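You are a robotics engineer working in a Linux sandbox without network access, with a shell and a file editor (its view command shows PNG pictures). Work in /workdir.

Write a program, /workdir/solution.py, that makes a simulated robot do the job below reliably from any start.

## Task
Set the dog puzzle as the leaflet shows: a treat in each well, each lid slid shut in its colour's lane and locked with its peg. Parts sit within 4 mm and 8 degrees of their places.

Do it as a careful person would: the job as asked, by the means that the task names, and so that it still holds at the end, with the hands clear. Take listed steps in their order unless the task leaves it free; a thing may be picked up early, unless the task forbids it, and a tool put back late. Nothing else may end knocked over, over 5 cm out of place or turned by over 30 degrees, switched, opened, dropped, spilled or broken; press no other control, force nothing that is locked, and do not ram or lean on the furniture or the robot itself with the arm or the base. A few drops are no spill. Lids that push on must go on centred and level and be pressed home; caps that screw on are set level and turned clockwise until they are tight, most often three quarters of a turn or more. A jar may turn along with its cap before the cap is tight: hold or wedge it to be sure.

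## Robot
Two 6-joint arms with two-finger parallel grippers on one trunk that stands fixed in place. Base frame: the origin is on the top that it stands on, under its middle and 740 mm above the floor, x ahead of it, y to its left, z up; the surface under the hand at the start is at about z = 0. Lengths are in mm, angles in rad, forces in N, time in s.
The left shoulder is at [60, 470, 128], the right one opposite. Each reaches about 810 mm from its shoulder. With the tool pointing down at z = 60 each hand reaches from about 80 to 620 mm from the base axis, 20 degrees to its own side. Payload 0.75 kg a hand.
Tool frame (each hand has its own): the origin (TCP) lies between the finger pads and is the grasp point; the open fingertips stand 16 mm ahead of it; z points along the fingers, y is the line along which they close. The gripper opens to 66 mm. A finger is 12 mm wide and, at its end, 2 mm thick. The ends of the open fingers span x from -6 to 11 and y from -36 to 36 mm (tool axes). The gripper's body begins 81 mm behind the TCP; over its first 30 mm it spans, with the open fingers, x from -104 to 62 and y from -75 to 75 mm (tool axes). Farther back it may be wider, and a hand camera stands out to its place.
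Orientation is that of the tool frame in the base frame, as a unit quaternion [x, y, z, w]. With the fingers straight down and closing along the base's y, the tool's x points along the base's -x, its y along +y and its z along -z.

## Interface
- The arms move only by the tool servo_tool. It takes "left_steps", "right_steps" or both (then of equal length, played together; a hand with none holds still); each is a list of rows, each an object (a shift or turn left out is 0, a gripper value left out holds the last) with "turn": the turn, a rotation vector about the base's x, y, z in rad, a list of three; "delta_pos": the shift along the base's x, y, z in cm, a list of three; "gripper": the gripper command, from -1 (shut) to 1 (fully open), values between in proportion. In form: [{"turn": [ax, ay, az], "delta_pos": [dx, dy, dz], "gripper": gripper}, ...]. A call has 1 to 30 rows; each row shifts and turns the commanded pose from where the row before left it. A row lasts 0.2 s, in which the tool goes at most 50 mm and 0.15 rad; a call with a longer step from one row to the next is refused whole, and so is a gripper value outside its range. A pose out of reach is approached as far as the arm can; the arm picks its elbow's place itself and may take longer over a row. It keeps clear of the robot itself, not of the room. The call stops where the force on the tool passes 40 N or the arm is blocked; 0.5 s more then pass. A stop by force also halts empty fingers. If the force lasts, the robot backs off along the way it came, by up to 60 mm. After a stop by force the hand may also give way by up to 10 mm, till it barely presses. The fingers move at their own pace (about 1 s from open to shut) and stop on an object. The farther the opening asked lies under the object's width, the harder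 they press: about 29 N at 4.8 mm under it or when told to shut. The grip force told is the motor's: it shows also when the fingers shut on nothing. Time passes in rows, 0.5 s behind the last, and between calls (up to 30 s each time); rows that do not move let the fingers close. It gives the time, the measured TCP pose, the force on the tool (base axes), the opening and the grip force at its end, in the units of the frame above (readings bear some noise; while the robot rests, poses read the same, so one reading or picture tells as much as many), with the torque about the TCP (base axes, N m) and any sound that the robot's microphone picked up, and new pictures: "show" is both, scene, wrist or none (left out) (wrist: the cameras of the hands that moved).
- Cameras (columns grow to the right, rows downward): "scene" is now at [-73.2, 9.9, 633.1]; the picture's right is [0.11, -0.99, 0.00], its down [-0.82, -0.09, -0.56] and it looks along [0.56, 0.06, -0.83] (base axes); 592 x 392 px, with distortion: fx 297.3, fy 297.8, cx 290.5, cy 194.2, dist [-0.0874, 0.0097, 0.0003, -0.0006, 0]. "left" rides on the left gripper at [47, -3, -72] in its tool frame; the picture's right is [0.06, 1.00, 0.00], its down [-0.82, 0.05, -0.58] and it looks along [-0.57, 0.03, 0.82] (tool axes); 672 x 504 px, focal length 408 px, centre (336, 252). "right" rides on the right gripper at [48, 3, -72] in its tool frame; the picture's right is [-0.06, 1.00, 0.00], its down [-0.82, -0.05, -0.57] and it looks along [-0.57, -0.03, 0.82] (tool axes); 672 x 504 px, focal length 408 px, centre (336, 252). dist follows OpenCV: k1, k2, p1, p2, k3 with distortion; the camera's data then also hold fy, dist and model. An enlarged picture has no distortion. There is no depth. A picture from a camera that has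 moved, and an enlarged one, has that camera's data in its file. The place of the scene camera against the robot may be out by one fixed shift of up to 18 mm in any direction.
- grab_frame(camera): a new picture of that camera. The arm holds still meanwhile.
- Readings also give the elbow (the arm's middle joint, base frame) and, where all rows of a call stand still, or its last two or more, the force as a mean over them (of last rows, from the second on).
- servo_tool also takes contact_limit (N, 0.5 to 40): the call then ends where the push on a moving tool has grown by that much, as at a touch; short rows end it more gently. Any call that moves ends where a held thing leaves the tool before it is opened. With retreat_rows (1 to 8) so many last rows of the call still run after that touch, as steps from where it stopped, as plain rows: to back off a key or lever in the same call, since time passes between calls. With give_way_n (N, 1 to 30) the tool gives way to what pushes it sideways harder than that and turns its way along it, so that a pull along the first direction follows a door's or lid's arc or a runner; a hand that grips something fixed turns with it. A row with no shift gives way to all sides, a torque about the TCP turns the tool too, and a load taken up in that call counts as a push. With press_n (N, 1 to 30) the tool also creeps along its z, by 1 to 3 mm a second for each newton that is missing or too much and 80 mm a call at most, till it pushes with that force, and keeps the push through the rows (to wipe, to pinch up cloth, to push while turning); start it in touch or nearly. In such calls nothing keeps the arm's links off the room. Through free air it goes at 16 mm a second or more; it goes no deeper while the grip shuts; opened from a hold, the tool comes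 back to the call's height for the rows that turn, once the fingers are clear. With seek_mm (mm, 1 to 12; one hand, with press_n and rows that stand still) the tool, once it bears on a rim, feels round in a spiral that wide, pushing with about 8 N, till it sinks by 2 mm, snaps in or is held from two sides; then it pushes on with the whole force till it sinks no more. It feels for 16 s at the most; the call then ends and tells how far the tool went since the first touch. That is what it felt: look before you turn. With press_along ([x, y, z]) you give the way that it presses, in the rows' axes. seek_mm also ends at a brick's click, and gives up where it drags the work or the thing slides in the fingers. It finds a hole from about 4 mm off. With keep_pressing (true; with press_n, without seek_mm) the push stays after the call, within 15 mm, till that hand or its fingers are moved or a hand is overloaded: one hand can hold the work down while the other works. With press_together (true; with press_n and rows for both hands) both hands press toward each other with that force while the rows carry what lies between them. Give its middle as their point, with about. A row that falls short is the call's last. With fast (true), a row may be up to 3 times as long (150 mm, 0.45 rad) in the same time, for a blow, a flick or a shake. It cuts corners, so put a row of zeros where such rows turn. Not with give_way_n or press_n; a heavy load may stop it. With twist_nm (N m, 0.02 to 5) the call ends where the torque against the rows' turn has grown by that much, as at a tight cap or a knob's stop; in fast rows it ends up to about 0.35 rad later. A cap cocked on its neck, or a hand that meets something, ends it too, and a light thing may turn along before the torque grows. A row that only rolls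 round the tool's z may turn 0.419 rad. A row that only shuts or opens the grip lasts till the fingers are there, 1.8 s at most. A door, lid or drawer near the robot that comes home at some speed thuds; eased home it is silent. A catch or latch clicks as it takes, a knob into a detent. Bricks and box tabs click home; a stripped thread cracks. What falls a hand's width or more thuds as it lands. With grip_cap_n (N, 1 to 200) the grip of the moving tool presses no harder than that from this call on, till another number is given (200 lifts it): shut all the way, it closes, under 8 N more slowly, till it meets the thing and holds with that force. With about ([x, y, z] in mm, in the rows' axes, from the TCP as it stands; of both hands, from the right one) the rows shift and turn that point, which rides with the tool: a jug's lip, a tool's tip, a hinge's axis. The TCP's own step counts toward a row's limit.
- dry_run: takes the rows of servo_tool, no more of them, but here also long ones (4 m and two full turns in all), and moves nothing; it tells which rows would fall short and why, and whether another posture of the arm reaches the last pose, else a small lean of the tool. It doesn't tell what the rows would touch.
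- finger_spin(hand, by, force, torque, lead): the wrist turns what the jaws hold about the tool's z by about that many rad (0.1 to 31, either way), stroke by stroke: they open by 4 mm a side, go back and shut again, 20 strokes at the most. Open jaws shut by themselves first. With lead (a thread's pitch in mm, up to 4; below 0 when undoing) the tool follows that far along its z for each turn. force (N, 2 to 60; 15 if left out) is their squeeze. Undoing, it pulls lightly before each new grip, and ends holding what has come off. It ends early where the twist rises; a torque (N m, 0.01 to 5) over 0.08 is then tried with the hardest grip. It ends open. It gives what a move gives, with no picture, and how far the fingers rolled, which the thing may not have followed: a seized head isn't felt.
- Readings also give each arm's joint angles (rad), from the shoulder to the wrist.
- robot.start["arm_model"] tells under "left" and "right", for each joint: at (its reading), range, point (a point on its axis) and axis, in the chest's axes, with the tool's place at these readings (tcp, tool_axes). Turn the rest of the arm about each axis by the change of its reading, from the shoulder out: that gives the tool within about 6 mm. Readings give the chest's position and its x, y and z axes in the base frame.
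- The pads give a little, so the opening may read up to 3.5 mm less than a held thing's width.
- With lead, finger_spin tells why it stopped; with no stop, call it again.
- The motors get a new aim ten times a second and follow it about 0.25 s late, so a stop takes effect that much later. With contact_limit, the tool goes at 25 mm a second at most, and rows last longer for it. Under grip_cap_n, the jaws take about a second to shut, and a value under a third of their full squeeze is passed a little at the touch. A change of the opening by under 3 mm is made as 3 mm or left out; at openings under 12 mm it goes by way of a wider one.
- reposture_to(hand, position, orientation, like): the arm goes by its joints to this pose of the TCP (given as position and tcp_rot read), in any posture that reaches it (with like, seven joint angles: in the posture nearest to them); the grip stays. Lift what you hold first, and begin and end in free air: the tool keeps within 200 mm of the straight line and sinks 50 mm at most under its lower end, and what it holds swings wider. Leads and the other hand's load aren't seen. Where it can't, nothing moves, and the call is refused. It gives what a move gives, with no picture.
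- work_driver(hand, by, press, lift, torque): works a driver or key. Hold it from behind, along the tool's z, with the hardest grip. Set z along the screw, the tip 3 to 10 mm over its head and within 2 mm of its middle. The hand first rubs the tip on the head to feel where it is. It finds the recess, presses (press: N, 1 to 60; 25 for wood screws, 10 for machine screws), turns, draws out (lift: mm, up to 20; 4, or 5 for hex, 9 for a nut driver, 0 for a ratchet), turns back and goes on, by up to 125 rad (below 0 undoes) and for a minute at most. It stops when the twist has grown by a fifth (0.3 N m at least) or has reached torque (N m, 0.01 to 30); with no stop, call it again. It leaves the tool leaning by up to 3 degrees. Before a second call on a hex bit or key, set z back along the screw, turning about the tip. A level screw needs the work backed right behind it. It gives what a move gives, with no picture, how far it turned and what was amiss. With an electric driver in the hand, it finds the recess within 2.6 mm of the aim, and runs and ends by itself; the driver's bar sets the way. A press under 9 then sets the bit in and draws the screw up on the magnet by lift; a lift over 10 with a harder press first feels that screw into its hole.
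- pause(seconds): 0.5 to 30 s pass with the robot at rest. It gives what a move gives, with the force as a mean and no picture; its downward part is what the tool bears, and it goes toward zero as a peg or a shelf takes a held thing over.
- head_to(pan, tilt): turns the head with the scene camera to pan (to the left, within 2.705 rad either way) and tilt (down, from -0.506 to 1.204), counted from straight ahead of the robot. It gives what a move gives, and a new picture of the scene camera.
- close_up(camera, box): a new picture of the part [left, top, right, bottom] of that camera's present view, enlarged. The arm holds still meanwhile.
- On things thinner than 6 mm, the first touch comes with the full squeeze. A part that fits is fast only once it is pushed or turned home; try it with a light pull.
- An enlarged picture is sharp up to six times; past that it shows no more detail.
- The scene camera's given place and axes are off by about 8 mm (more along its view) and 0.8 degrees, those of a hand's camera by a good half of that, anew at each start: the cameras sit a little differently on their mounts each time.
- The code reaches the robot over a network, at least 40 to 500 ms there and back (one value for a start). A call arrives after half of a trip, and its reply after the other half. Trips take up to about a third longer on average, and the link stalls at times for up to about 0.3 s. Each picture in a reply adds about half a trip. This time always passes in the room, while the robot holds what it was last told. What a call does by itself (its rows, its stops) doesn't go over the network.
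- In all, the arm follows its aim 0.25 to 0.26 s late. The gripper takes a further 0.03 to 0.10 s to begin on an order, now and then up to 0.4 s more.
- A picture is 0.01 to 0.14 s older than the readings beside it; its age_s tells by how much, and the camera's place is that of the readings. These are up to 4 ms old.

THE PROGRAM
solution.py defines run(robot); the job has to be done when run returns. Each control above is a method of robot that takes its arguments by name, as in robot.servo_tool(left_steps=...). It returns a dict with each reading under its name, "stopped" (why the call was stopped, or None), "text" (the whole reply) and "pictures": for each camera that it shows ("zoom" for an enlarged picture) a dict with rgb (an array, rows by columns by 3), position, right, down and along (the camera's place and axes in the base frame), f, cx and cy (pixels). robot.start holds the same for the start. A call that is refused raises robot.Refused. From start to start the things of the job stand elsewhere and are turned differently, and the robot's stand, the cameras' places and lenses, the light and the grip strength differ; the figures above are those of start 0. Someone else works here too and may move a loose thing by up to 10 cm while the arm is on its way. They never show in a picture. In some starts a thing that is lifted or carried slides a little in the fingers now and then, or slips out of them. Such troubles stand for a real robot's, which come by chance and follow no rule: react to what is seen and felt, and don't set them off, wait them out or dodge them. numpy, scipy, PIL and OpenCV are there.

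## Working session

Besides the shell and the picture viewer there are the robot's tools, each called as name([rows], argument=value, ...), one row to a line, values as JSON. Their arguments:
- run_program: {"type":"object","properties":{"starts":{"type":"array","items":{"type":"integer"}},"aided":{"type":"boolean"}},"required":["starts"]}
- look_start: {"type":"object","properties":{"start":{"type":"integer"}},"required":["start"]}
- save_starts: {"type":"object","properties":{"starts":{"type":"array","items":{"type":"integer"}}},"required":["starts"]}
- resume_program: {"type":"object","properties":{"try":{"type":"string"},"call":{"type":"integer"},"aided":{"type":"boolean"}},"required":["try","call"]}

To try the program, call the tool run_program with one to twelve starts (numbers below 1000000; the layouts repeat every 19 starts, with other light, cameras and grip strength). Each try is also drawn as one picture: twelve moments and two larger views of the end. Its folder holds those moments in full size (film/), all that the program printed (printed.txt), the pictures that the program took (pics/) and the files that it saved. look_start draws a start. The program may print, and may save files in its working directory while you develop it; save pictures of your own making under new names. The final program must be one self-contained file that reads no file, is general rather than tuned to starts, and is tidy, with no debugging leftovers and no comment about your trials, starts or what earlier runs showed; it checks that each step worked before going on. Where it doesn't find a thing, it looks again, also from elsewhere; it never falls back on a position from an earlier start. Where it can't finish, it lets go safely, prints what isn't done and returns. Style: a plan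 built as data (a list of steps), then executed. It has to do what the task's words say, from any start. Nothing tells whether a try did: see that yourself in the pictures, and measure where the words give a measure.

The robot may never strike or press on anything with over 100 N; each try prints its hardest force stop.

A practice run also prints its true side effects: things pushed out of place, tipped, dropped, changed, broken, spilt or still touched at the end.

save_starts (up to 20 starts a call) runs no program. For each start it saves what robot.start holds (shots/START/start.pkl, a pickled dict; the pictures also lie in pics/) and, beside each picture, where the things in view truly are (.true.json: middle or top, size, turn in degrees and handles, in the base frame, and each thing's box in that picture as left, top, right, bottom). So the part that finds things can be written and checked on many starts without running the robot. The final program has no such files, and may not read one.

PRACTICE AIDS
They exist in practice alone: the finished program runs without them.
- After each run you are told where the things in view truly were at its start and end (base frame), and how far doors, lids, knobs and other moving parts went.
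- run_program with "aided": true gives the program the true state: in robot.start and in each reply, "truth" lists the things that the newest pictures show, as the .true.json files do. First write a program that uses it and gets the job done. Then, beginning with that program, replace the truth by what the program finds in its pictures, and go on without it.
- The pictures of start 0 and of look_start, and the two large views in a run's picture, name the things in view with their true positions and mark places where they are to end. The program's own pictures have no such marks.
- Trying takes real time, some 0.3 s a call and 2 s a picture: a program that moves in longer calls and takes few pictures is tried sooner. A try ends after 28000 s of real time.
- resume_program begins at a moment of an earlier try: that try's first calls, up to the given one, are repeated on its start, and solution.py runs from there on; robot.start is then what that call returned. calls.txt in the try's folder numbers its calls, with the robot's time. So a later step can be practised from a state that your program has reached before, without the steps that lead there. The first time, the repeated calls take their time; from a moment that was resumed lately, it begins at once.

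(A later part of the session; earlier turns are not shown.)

```bash
cd /workdir; cat src/40_arm.py
```

```text
# ---------------------------------------------------------------- the arms

WIDE_OPEN = 66.0
PAD = np.array([2.5, 0.0, 12.0])            # where the fingers take hold, in the tool's frame
BACKLASH = np.array([0, 0.011, 0.009, 0, 0, 0])     # how far friction lets a joint trail its command


class Setback(Exception):
    """A step went wrong; it may be tried again after a fresh look."""


def finger_section(opening, side, back):
    """The corners of a finger, some way back from its tip: inner ones first."""
    inner, outer = opening / 2 + 0.097 * back, opening / 2 + 1.65 + 0.44 * back
    low, high = -1.65 - 0.35 * back, 8.4 + 0.2 * back
    return np.array([[x, side * y, 16.05 - back] for y in (inner, outer) for x in (low, high)])


def finger_pieces(opening):
    return [np.vstack([finger_section(opening, side, back) for back in (0, 72)]) for side in (1, -1)]


def fit_fingers(view, eye, opening):
    """Fits the fingers' silhouette, which tells how the camera sits on the hand."""
    points, tangents = [], []
    for side in (1, -1):
        tip, stem = finger_section(opening, side, 0), finger_section(opening, side, 30)
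        path = np.array([stem[3], tip[3], tip[1], tip[0], stem[0]])[::side]
        for start, end in zip(path, path[1:]):
            count = int(min(20, norm(end - start) + 1))
            points.append(np.linspace(start, end, count + 2)[1:-1])
            tangents.append(np.tile(unit(end - start), (count, 1)))
    outline = np.vstack(points), np.vstack(tangents), np.full(sum(map(len, points)), DARK)

    def rate(steps, inner, outer):
        return np.isin(inner, (DARK, OTHER)) & (outer != DARK) & (steps.sum(2) > 0)

    prior = Prior(inverse(eye), spread(0.4 * DEG, 5.0, eye))
    return fit_edges(view, lambda *_: outline, lambda _: rate, prior.pose, prior, (45, 30, 20, 12, 7, 4, 3, 2))


def small_pose(vector):
    """The pose given by three turns in degrees and three shifts."""
    return from_vector(np.r_[vector[:3] * DEG, vector[3:]])


class Arm:
    """One arm with its gripper and camera. Poses are true ones unless they are called read."""

    def __init__(self, robot, side):
        self.robot, self.side, self.reply = robot, side, robot.start
        self.kinematics = Kinematics(robot.start["arm_model"][side], robot.start["chest position"])
        self.grey = grey_of(robot.start["pictures"][side])
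        self.eye = inverse(self.read) @ View(robot.start["pictures"][side], self.grey).read
        self.errors = np.zeros(18)          # of the joints' zeros, the arm's stand and its hand
        self.aim = self.read
        self.slack = np.zeros(6)
        self.home = shift(*self.kinematics.shoulder * [1, 0.96, 0] + [270, 0, 260]) @ tool_down(0)

    @property
    def read(self):
        pose = shift(*self.reply[f"{self.side}_position"])
        pose[:3, :3] = Rotation.from_quat(self.reply[f"{self.side}_tcp_rot"]).as_matrix()
        return pose

    @property
    def opening(self):
        return self.reply[f"{self.side}_gripper_width"]

    @property
    def pose(self):
        return self.true_pose(self.kinematics.joints(self.read), self.errors)

    @property
    def camera(self):
        return self.pose @ self.eye

    def true_pose(self, joints, errors):
        return small_pose(errors[6:12]) @ self.kinematics.tool(joints + errors[:6] * DEG) @ small_pose(errors[12:])

    def joints_for(self, pose):
        """The joint readings that put the tool at a true pose."""
        ideal = inverse(small_pose(self.errors[6:12])) @ pose @ inverse(small_pose(self.errors[12:]))
        return self.kinematics.joints(ideal) - self.errors[:6] * DEG

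    def look(self):
        view = View(self.robot.grab_frame(camera=self.side)["pictures"][self.side], self.grey)
        view.hide(finger_pieces(self.opening), inverse(self.eye), 4)
        return view

    def find_fingers(self):
        """Measures the camera's colour cast and its place on the hand; tells whether that worked."""
        picture = self.robot.grab_frame(camera=self.side)["pictures"][self.side]
        self.grey = grey_of(picture)
        fit = fit_fingers(View(picture, self.grey), self.eye, self.opening)
        if fit.share > 0.6:
            self.eye = inverse(fit.pose)
        return fit.share > 0.6

    def rows(self, path):
        """The rows that lead the command along a path of read poses."""
        steps = [difference(after, before) for before, after in zip([self.aim, *path], path)]
        counts = [int(max(norm(step[:3]) / 0.145, norm(step[3:]) / 45)) + 1 for step in steps]
        return [{"turn": (step[:3] / count).tolist(), "delta_pos": (step[3:] / count / 10).tolist()}
                for step, count in zip(steps, counts) for _ in range(count)]

    def play(self, path, opening=None, **options):
        rows = self.rows(path)
        if opening is not None:
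            rows[0]["gripper"] = float(np.clip(2 * opening / WIDE_OPEN - 1, -1, 1))
        for start in range(0, len(rows), 30):
            self.reply = self.robot.servo_tool(**{f"{self.side}_steps": rows[start:start + 30]}, **options)
            if self.reply["stopped"]:
                self.aim, self.slack = self.read, np.zeros(6)
                raise Setback(f"the {self.side} arm stopped: {self.reply['stopped']}")
        self.aim = path[-1]

    def reaches(self, stations):
        """Asks the robot itself whether it can go through these joint angles."""
        path = self.route(stations, 0.3)
        rows = [{"turn": step[:3].tolist(), "delta_pos": (step[3:] / 10).tolist()}
                for step in map(difference, path, [self.aim, *path])]
        try:
            return "would fall short" not in self.robot.dry_run(**{f"{self.side}_steps": rows[:30]})["text"]
        except self.robot.Refused:
            return False

    def route(self, stations, pace=0.06):
        """Read poses that lead through these joint angles, easing in and out and never sagging."""
        path, start = [], self.kinematics.joints(self.aim)
        for end in stations:
            count = int(1.3 * (np.abs(end - start) * [1, 1, 0.7, 0.6, 0.6, 0.45]).max() / pace) + 2
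            even = np.arange(count + 1) / count
            done = even - 0.6 * np.sin(2 * np.pi * even) / (2 * np.pi)
            poses = self.kinematics.tool(start + done[:, None] * (end - start))
            poses[:, 2, 3] = np.maximum(poses[:, 2, 3], np.interp(done, [0, 1], poses[[0, -1], 2, 3]))
            path, start = path + list(poses[1:]), end
        return path

    def follow(self, path, opening=None):
        joints = self.kinematics.joints(np.array([self.aim, *path]))
        self.play(path, opening)
        self.slack = BACKLASH * np.clip((joints[-1] - joints[-min(5, len(joints))]) / 0.02, -1, 1)

    def grip(self, opening, force=None):
        self.play([self.aim], opening, **({"grip_cap_n": force} if force else {}))

    def nudge(self, goal, tip, pace, opening=None):
        """Shifts the command by what the tip, a point of the tool, lacks of its goal.

        The big joints stick, so small sideways errors are taken out by leaning the wrist.
        """
        wrist = -self.kinematics.hand * Z
        aside = (transform(goal, wrist) - transform(self.pose, wrist)) * [1, 1, 0]
        if norm(aside) < 3.0:
            lever = goal[:3, :3] @ (tip - wrist)
            goal = about(transform(goal, tip), from_vector(np.r_[np.cross(lever, aside) / (lever @ lever), 0, 0, 0])) @ goal
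        joints, now = self.joints_for(goal), self.kinematics.joints(self.read)
        if norm(transform(goal, wrist) - transform(self.pose, wrist)) > 6.0:
            slack = np.where(np.abs(joints - now) > 0.006, BACKLASH * np.sign(joints - now), self.slack)
            joints, self.slack = joints + slack - self.slack, slack
        step = difference(self.kinematics.tool(joints), self.read)
        count = int(max(norm(step[3:]) / pace, norm(step[:3]) / 0.05)) + 1
        self.play([moved(self.aim, step * (row + 1) / count) for row in range(count)], opening)

    def lack(self, goal, tip=PAD):
        return transform(goal, tip) - transform(self.pose, tip)

    def glide(self, goal, tip=PAD, way=-Z, stride=25.0, within=(1.0, 2.5), opening=None):
        """Goes along a line to the goal in strides, keeping the tip on that line.

        within holds the errors allowed across and along the line. It ends early where something
        bars the way, and takes the push off again. Gives what is left of the way.
        """
        barred, spare = 0.0, 6
        for _ in range(40):
            lack = self.lack(goal, tip)
            ahead = lack @ way
            aside = lack - ahead * way
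            arrived = abs(ahead) < within[1]
            spare -= arrived
            turned = norm(difference(goal, self.pose)[:3]) < 1.6 * DEG
            if arrived and opening is None and (spare < 0 or (turned and norm(aside * [1, 1, 0.3]) < within[0])):
                break
            advance = 0.0 if arrived else np.clip(ahead, -stride, min(stride, max(0.65 * ahead, 8.0)))
            self.nudge(shift(*(advance - ahead) * way) @ goal, tip, max(2.0, stride / 4), opening)
            opening = None
            gained = ahead - self.lack(goal, tip) @ way
            barred = barred + advance - gained if advance > 0 and gained < 0.3 * advance else 0.0
            if barred > 13.0:
                self.play([shift(*-barred * way) @ self.aim])
                return ahead - gained
        return self.lack(goal, tip) @ way

    def rise(self, height, opening=None):
        """Goes straight up by about that much."""
        if height > 3:
            self.nudge(shift(z=height) @ self.pose, PAD, 10.0, opening)


@dataclass
class Sighting:
    """The board as a hand's camera saw it at some joint readings."""
    arm: Arm
    joints: np.ndarray
    fit: Fit

    def misfit(self, errors, board):
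        """How far a guess of the arm's errors and the board's pose is off, in standard deviations."""
        camera = self.arm.true_pose(self.joints, errors) @ self.arm.eye
        covariance = (np.linalg.inv(self.fit.information + 1e-6 * np.eye(6))
                      + spread(0.12 * DEG, 0.4, inverse(self.fit.pose)))
        return np.linalg.solve(np.linalg.cholesky(covariance), to_vector(inverse(camera @ self.fit.pose) @ board))


def calibrate(arms, sightings, board):
    """The arms' errors and the level board that explain the sightings best, and the misfit that is left."""
    expected = np.r_[1.2, 1.2, 1.2, 4, 4, 4, 0.15, 0.15, 0.3, 1, 1, 0.7, 0.3, 0.3, 0.3, 0.5, 0.5, 0.5]
    expected = np.r_[np.tile(expected, len(arms)), 15, 15, 1.5]

    def unpack(values):
        return dict(zip(arms, values[:-3].reshape(-1, 18))), board @ shift(*values[-3:-1]) @ turn(2, values[-1] * DEG)

    def misfits(values):
        errors, pose = unpack(values)
        return np.concatenate([sighting.misfit(errors[sighting.arm], pose) for sighting in sightings] + [values / expected])

    start = np.r_[np.concatenate([arm.errors for arm in arms]), 0, 0, 0]
    result = least_squares(misfits, start, x_scale=expected, ftol=1e-4)
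    return *unpack(result.x), 2 * result.cost
```

```bash
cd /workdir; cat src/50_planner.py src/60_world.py
```

```text
# ---------------------------------------------------------------- planning

CLEAR_Z = 80.0              # a hand and its load travel at least this high over the table
LONGEST_SPAN = 588.0        # from shoulder to wrist
LEANS = np.arange(-60, 61, 10) * DEG
GRIP_HEIGHT = {"treat": 12.0, "lid": 17.0, "peg": 40.0}
FACES = np.array([[np.cos(yaw) * np.cos(rise), np.sin(yaw) * np.cos(rise), np.sin(rise)]
                  for yaw, rise in grid(np.arange(8) * 45, [0, 29]) * DEG] + [Z, -Z])
# Balls (x, y, z, radius) that cover the gripper's body, its cameras and the wrist, in the tool's frame.
HAND_BALLS = np.array([[0, y, -100, 27] for y in (-54, -27, 0, 27, 54)]
                      + [[-45, 0, -105, 28], [-80, -10, -106, 28], [-80, 10, -106, 28], [44, 0, -82, 21],
                         [0, 0, -140, 45], [0, 0, -190, 42]], float)


def solid(corners, pose, margin):
    """The faces (normal, offset) of a convex body round the corners, grown by a margin."""
    normals = FACES @ pose[:3, :3].T
    return np.c_[normals, (transform(pose, corners) @ normals.T).max(0) + margin]


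def hand_balls(opening):
    balls = [HAND_BALLS]
    for side in (1, -1):
        for back in (0, 5, 11, 18, 26, 36, 48, 62):
            corners = finger_section(opening, side, back)
            points = corners if back < 20 else np.vstack([corners, corners[2:].mean(0)])
            balls.append(np.c_[points, np.full(len(points), 0.04 * back)])
    return np.vstack(balls)


def clearance(tools, balls, solids):
    """For each tool pose, the least distance of balls that ride on the tool from the table and the solids."""
    centres = transform(tools, balls[:, :3])
    gaps = centres[..., 2].copy()
    for faces in solids:
        near = (tools[..., :3, 3] @ faces[:, :3].T - faces[:, 3]).max(-1) < 240
        gaps[near] = np.minimum(gaps[near], (centres[near] @ faces[:, :3].T - faces[:, 3]).max(-1))
    return (gaps - balls[:, 3]).min(-1)


def posture_cost(arm, tools, leeway=0.0):
    """Grows as the arm nears the end of its reach or of a joint's range; infinite beyond."""
    kinematics = arm.kinematics
    joints = arm.joints_for(tools)
    span = np.maximum(kinematics.span(tools), kinematics.span(kinematics.tool(joints)))
    room = np.minimum(joints - kinematics.limits[:, 0], kinematics.limits[:, 1] - joints).min(-1)
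    room = np.minimum(room - 0.2, joints[..., 4] - 0.3)
    cost = (np.maximum(span - 545, 0) / 25) ** 2 + np.exp(-np.maximum(room, 0) / 0.1) + np.abs(joints[..., 3])
    return np.where((span < LONGEST_SPAN + 2 * leeway) & (room > -0.04 * leeway), cost, np.inf)


def work_cost(arm, tools, lift, opening, solids, leeway=0.0):
    """What it costs to come straight down to each tool pose from lift above it; leeway eats into the margins."""
    cost = posture_cost(arm, tools, leeway) + posture_cost(arm, shift(z=lift) @ tools, leeway)
    cost += 4 * np.arccos(np.clip(-tools[..., 2, 2], -1, 1)) ** 2
    usable = np.isfinite(cost)
    gaps = np.min([clearance(shift(z=z) @ tools[usable], hand_balls(opening), solids) for z in (0, lift / 3, lift)], 0)
    cost[usable] += np.where(gaps > -leeway, 3 * np.exp(-np.maximum(gaps, -leeway) / 3), np.inf)
    return cost


def blindness(arm, tools, board):
    """Grows as less of the board lies in the open upper part of the hand's picture."""
    points = transform(inverse(tools @ arm.eye) @ board, BOARD.points[::6])
    seen = (np.abs(points[..., 0]) < 0.8 * points[..., 2]) & (np.abs(points[..., 1] + 0.28 * points[..., 2]) < 0.32 * points[..., 2])
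    return 3 * np.exp(-seen.mean(-1) / 0.1)


def holds(height):
    """The tool's poses in a part's frame, by yaw and lean, with the pads on its axis at a height."""
    yaws = np.arange(YAWS) * 2 * np.pi / YAWS
    return shift(z=height) @ tool_down(yaws[:, None], LEANS) @ shift(*-PAD)


def grip_width(shape, hold):
    """The part's width between the fingers."""
    return np.ptp(hold[..., :3, 1] @ shape.pieces[-1].T, axis=-1)


def lift_over(pose):
    """How far a part at this pose, or a hand that takes it, rises to travel."""
    return max(CLEAR_Z - pose[2, 3], 45.0)


def pick_costs(arm, shape, pose, solids):
    """The cost of each hold on a part that rests at pose."""
    options = holds(GRIP_HEIGHT[shape.kind])
    tools, widths = pose @ options, grip_width(shape, options)
    usable = np.abs(tools[..., 2, 1]) < 0.2
    if tilt(pose) < 45 * DEG:
        usable &= widths < widths.min() + 0.3
    costs = np.full(widths.shape, np.inf)
    if usable.any():
        costs[usable] = work_cost(arm, tools[usable], lift_over(pose), widths[usable].max() + 14, solids)
    return costs


def put_costs(arm, shape, pose, solids):
    """The cost of setting a part down at pose with each hold."""
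    options = holds(GRIP_HEIGHT[shape.kind])
    return work_cost(arm, pose @ options, lift_over(pose), grip_width(shape, options).min() + 6, solids)


@dataclass
class Carry:
    """A way to move a part: with which arm and hold, and at which of its equal positions it ends."""
    cost: float
    arm: Arm
    hold: np.ndarray
    spin: np.ndarray


def carries(arm, shape, picks, puts, symmetry):
    """The ways to join a pick and a put that share their hold, cheapest first."""
    spins = np.arange(symmetry) * (YAWS // symmetry)
    totals = np.array([picks + np.roll(puts, -spin, 0) for spin in spins])
    options = holds(GRIP_HEIGHT[shape.kind])
    best = zip(*np.unravel_index(np.argsort(totals, axis=None)[:60], totals.shape))
    return [Carry(totals[k, i, j], arm, options[i, j], turn(2, spins[k] * 2 * np.pi / YAWS))
            for k, i, j in best if np.isfinite(totals[k, i, j])]


def viewpoints(arm, spots, distance, solids, margin):
    """Tool poses from which the hand's camera looks at one of the spots."""
    leans = np.array([-20, -5, 10, 25]) * DEG
    turns = tool_down(np.arange(YAWS)[:, None] * 2 * np.pi / YAWS, leans).reshape(-1, 4, 4)
    focus = transform(arm.eye, distance * unit(np.array([0, -0.15, 1])))
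    tools = np.concatenate([shift(*spot) @ turns @ shift(*-focus) for spot in spots])
    tools = tools[posture_cost(arm, tools) < 2.5]
    return tools[clearance(tools, hand_balls(WIDE_OPEN), solids) > margin]


def far_apart(arm, tools, count):
    """Some of the tool poses, each as unlike those before it in posture as can be."""
    joints = arm.joints_for(tools) * [2, 2, 1.5, 1.5, 1.5, 0.6]
    chosen = [norm(joints - joints.mean(0)).argmin()]
    while len(chosen) < min(count, len(tools)):
        chosen.append(norm(joints[:, None] - joints[chosen]).min(1).argmax())
    return tools[chosen]


def find_route(arm, goal, balls, solids):
    """Joint angles that lead to the goal: directly if that is free, else by way of the arm drawn in."""
    kinematics = arm.kinematics
    start, end = kinematics.joints(arm.aim), arm.joints_for(goal)
    drawn = kinematics.joints(shift(*kinematics.shoulder + [290, 0, 80]) @ tool_down(0))
    leave, arrive = (np.r_[joints[0], drawn[1:5], joints[5]] for joints in (start, end))
    options = []
    for stations in ([end], [arrive, end], [leave, end], [leave, arrive, end]):
        tools = arm.true_pose(kinematics.joints(np.array([arm.aim, *arm.route(stations)])), arm.errors)
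        gaps = clearance(tools, balls, solids)
        options.append((min(gaps.min() - min(gaps[0], gaps[-1], 12.0), -2.0), stations))
    return max(options, key=first)[1]


# ---------------------------------------------------------------- what is where

HEAD_POSES = [(0.08, 1.06), (0.7, 1.05), (-0.6, 1.05), (0.08, 0.85)]


@dataclass(eq=False)
class Part:
    """A part is loose at a pose, set at a seat in the board's frame, held, or not found."""
    shape: Shape
    pose: np.ndarray = None
    seat: np.ndarray = None
    arm: Arm = None
    hold: np.ndarray = None     # the pose of the tool that holds it, in the part's frame


class World:
    """What the cameras have shown of the table, and the moves that keep clear of it."""

    def __init__(self, robot):
        self.robot = robot
        self.arms = [Arm(robot, side) for side in ("left", "right")]
        self.parts = [Part(shape) for shape in [TREAT] * 4 + [*LIDS.values(), *PEGS.values()]]
        self.grey = grey_of(robot.start["pictures"]["scene"])
        self.head_error = np.eye(4)
        self.board = self.leaflet = self.dish = None
        self.decoys = []            # places where a closer look did not find what the scene camera had suggested

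    def pose_of(self, part):
        return part.pose if part.seat is None else self.board @ part.seat

    def load(self):
        return next((part for part in self.parts if part.arm), None)

    def floor(self, point):
        """The height of what a loose part would rest on at a point."""
        x, y, _ = transform(inverse(self.board), point)
        if (np.abs([x, y]) < BOARD_HALF).all():
            return DECK_Z + 4
        return DISH_Z if self.dish is not None and norm(point[:2] - self.dish) < 75 else 0.0

    def solids(self, but=None):
        """All that a hand has to keep clear of."""
        solids = [solid(prism(disc(radius), 0, top, (0, 0)), np.eye(4), 12) for radius, top in ((54, 32), (38, 115), (21, 700))]
        solids += [solid(prism(disc(radius), 0, top, (0, 0)), shift(*arm.kinematics.shoulder[:2]), 5)
                   for arm in self.arms for radius, top in ((110, 20), (72, 185))]
        if self.leaflet is not None:
            solids.append(solid(LEAFLET, self.leaflet, 14))
        if self.board is not None:
            solids.append(solid(np.minimum(BOARD_CORNERS, [np.inf, np.inf, DECK_Z - 4]), self.board, 2))
            solids += [solid(grid(*box.T), self.board, 1) for box in BOARD.boxes]
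        for part in self.parts:
            if part is not but and self.pose_of(part) is not None:
                solids += [solid(piece, self.pose_of(part), 6 if part.seat is None else 2) for piece in part.shape.pieces]
        return solids

    # moves

    def route(self, arm, goal, but=None):
        balls, load = hand_balls(WIDE_OPEN), self.load()
        if load and load.arm is arm:
            balls = np.vstack([balls, np.pad(transform(inverse(load.hold), load.shape.corners[::3]), ((0, 0), (0, 1)))])
        return find_route(arm, goal, balls, self.solids(but))

    def travel(self, arm, goal, opening=None):
        """Takes a hand to a pose in free air, with the other one out of the way."""
        if goal is not arm.home:
            self.park(but=arm)
        arm.follow(arm.route(self.route(arm, goal)), opening)

    def park(self, but=None):
        for arm in self.arms:
            if arm is not but and norm(arm.lack(arm.home)) > 45:
                self.travel(arm, arm.home)

    # the scene camera

    def scene(self, head_pose):
        self.park()
        view = View(self.robot.head_to(pan=head_pose[0], tilt=head_pose[1])["pictures"]["scene"], self.grey)
        return view, view.read @ self.head_error

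    def enlarged(self, view, camera, points):
        pixels = view.project(transform(inverse(camera), points))
        box = np.r_[np.maximum(pixels.min(0) - 14, 0), np.minimum(pixels.max(0) + 14, view.size)]
        return View(self.robot.close_up(camera="scene", box=box.astype(int).tolist())["pictures"]["zoom"], self.grey)

    def sight_board(self, uncertainty):
        """Finds board and leaflet with the scene camera; gives the camera's read pose and the board's pose before it."""
        for head_pose in HEAD_POSES:
            view, camera = self.scene(head_pose)
            leaflet = spot_leaflet(view, camera)
            if leaflet is not None:
                self.leaflet = leaflet
                view.hide([LEAFLET], inverse(camera) @ leaflet, 1)
            rough = spot_board(view, camera)
            if rough is None:
                continue
            zoom, fits = self.enlarged(view, camera, transform(rough, BOARD_CORNERS)), []
            for pose in inverse(camera) @ rough @ turn(2, np.array([0, np.pi])):
                prior = Prior(pose, spread([uncertainty * DEG] * 2 + [0.1], [30, 30, 15 * uncertainty]))
                fits.append(fit_board(zoom, prior, pose @ turn(2, np.arange(-8, 9, 2) * DEG), 60))
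            fit = max(fits, key=lambda fit: fit.matched)
            if fit.share > 0.3:
                return view.read, fit.pose
        raise Setback("the board is not in sight")

    def find_board(self):
        read, seen = self.sight_board(0.3)
        self.board = levelled(read @ self.head_error @ seen, 0)

    def hide_known(self, view, camera, but=None):
        """Masks the leaflet, the coloured dots and the parts whose places are known."""
        sight = inverse(camera)
        if self.leaflet is not None:
            view.hide([LEAFLET], sight @ self.leaflet, 0)
        for part in self.parts:
            if part is not but and self.pose_of(part) is not None and not (part.seat is not None and part.shape is TREAT):
                view.hide(part.shape.pieces, sight @ self.pose_of(part), 1 + int(view.focal / 150))

    def spot(self, view, camera, missing, tumbled):
        """Gives the missing parts the best of the patches of their colours."""
        self.hide_known(view, camera)
        for colour in {part.shape.colour for part in missing}:
            while wanted := {part.shape: part for part in missing if part.pose is None and part.shape.colour == colour}:
                options = [(score, pose, part) for shape, part in wanted.items()
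                           for score, pose in spot_parts(view, camera, shape, self.floor, tumbled)
                           if not any(shape is other and norm(pose[:2, 3] - place) < 25 for other, place in self.decoys)]
                score, pose, part = max(options, key=first, default=(0, None, None))
                if score < 0.3:
                    break
                part.pose = pose
                view.hide(part.shape.pieces, inverse(camera) @ pose, 1 + int(view.focal / 150))

    def find_parts(self, tumbled):
        """Looks for all loose parts with the scene camera, turning the head for those that it misses."""
        loose = [part for part in self.parts if part.seat is None and not part.arm]
        for part in loose:
            part.pose = None
        for head_pose in HEAD_POSES:
            if missing := [part for part in loose if part.pose is None]:
                self.spot(*self.scene(head_pose), missing, tumbled)
                tumbled = True
        treats = [part.pose for part in loose if part.shape is TREAT and part.pose is not None]
        if self.dish is None and treats:
            self.dish = np.mean(treats, 0)[:2, 3]

    # the hands' cameras

    def search(self, part):
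        """Looks for a part from nearer by: over the board first, then all over the table."""
        spots = [transform(self.board, [x, 0, DECK_Z]) for x in (-75, 75)]
        spots += sorted(grid([40, 220, 400, 560], np.arange(-540, 541, 180), [0]), key=lambda spot: norm(spot - spots[0]))
        for spot in spots:
            arm = self.arms[int(spot[1] < 0)]
            tools = viewpoints(arm, [spot], 260, self.solids(), 20)
            if len(tools):
                self.travel(arm, tools[(posture_cost(arm, tools) + 2 * (tools @ arm.eye)[:, 2, 2]).argmin()], WIDE_OPEN)
                self.spot(arm.look(), arm.camera, [part], True)
                if part.pose is not None:
                    return
        raise Setback(f"the {part.shape} is nowhere to be seen")

    def sight_from(self, arm, tool):
        """The board as a hand that may not be calibrated yet sees it from a pose; None if it does not."""
        self.travel(arm, tool, WIDE_OPEN)
        view, camera = arm.look(), arm.camera
        focus = view.on_level(camera, view.centre - [0, 60], DECK_Z)
        poses = [inverse(camera) @ about(focus, turn(2, yaw * DEG) @ shift(z=z)) @ self.board
                 for yaw, z in grid(np.arange(-15, 16, 3), [-10, 10])]
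        expected = inverse(camera) @ self.board
        fit = fit_board(view, Prior(expected, spread(0.1, 20, inverse(expected))), poses, 100)
        return Sighting(arm, arm.kinematics.joints(arm.read), fit) if fit.matched > 130 and fit.share > 0.5 else None

    def calibrate_arms(self):
        """Learns each arm's errors from several views of the board, and the scene camera's from the same board."""
        read, seen = self.sight_board(1.0)
        self.board = board = levelled(read @ seen, 0)
        self.head_error = inverse(read) @ board @ inverse(seen)
        sightings, misfit = [], 0.0
        for arm in self.arms:
            spots = transform(board, [[x, 0, DECK_Z] for x in (-70, 0, 70)])
            own = []
            for tool in far_apart(arm, viewpoints(arm, spots, 240, self.solids(), 40), 7):
                sighting = self.sight_from(arm, tool)
                errors, pose, worse = calibrate(self.arms, sightings + own + [sighting], board) if sighting else (0, 0, np.inf)
                if worse < misfit + 45:
                    own, misfit, self.board = own + [sighting], worse, pose
                    for each in self.arms:
                        each.errors = errors[each]
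                if len(own) == 4:
                    break
            if len(own) < 3:
                raise Setback(f"the {arm.side} hand's views of the board do not agree")
            sightings += own
        read, again = self.sight_board(1.0)
        if norm(difference(levelled(read @ self.head_error @ again, 0), board) * [150, 150, 150, 1, 1, 0]) > 6:
            raise Setback("the board was moved while the arms were measured against it")
        self.head_error = inverse(read) @ self.board @ inverse(again)

    def watch_board(self, arm, view, near):
        """Refits the board in a hand's picture, most exactly about a point of it."""
        sight = inverse(arm.camera)
        for part in self.parts:
            pose = arm.pose @ inverse(part.hold) if part.arm else self.pose_of(part)
            if pose is not None:
                view.hide(part.shape.pieces, sight @ pose, 4)
        expected = sight @ levelled(self.board, 0)
        covariance = spread([0.003, 0.003, 0.03], [6, 6, 1.5], shift(*near))
        fit, *rivals = (fit_edges(view, BOARD.outline, board_rater, pose, Prior(pose, covariance), (14, 10, 7, 4, 3, 2))
                        for pose in expected @ shift(np.array([0, -75, 75])))
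        if fit.share < 0.4 or fit.matched < 40 or fit.matched < max(rival.matched for rival in rivals):
            raise Setback("the board is not where it was")
        self.board = arm.camera @ fit.pose

    def watch_load(self, part, view):
        """Refits the held part, which may have slid or swung between the fingers."""
        expected, pads = inverse(part.hold @ part.arm.eye), part.hold @ shift(*PAD)
        spin = 3 if 2 < part.shape.symmetry < YAWS else 8
        covariance = spread(np.array([1.5, 7, 1.5]) * DEG, [3, 0.6, 3], pads) + spread([0, 0, spin * DEG], 0)
        fit = fit_best(view, part.shape, [expected], covariance)
        if fit.share < 0.7:
            slides = [pads @ shift(x, 0, z) @ turn(1, swing * DEG) @ inverse(pads)
                      for x, z, swing in grid([-4, 0, 4], [-3, 1, 6], [-15, 0, 15])]
            fit = fit_best(view, part.shape, [fit.pose] + [expected @ slide for slide in slides], covariance)
        if fit.share > 0.35:
            part.hold = inverse(part.arm.eye @ fit.pose)

    def watch_loose(self, arm, part, within):
        """Refits a loose part in a hand's picture; it is looked for that far around its last place."""
        view, camera = arm.look(), arm.camera
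        self.hide_known(view, camera, but=part)
        sight, near = inverse(camera), transform(part.pose, part.shape.middle)
        poses = [part.pose] + [pose for score, pose in spot_parts(view, camera, part.shape, self.floor, True, near, within)[:2]
                               if score > 0.3]
        on_board = self.floor(near) > DECK_Z
        fits = [fit_best(view, part.shape, [sight @ pose],
                         spread([0.15, 0.15, 0.2] if on_board else [0.005, 0.005, 0.2], [10, 10, 5 if on_board else 2.5],
                                inverse(pose) @ shift(*transform(pose, part.shape.middle))))
                for pose in poses]
        fit = max(fits, key=lambda fit: fit.share * (fit.matched > 30))
        if fit.share < 0.5 or fit.matched <= 30:
            self.decoys.append((part.shape, part.pose[:2, 3]))
            part.pose = None
            raise Setback(f"the {part.shape} is not where it was")
        part.pose = camera @ fit.pose

    def watch_seat(self, arm, part, seats):
        """Measures where a part that was let go sits in the board, trying these seats first."""
        view, camera = arm.look(), arm.camera
        fit = fit_best(view, part.shape, [inverse(camera) @ self.board @ seat for seat in seats],
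                       spread([0.04, 0.04, 0.1], [4, 4, 3]))
        if fit.matched < 25:
            part.seat = None
            raise Setback(f"the {part.shape} is not seen in its place")
        part.seat = inverse(self.board) @ camera @ fit.pose
        self.watch_board(arm, view, part.seat[:3, 3])
        part.seat = inverse(self.board) @ camera @ fit.pose
```

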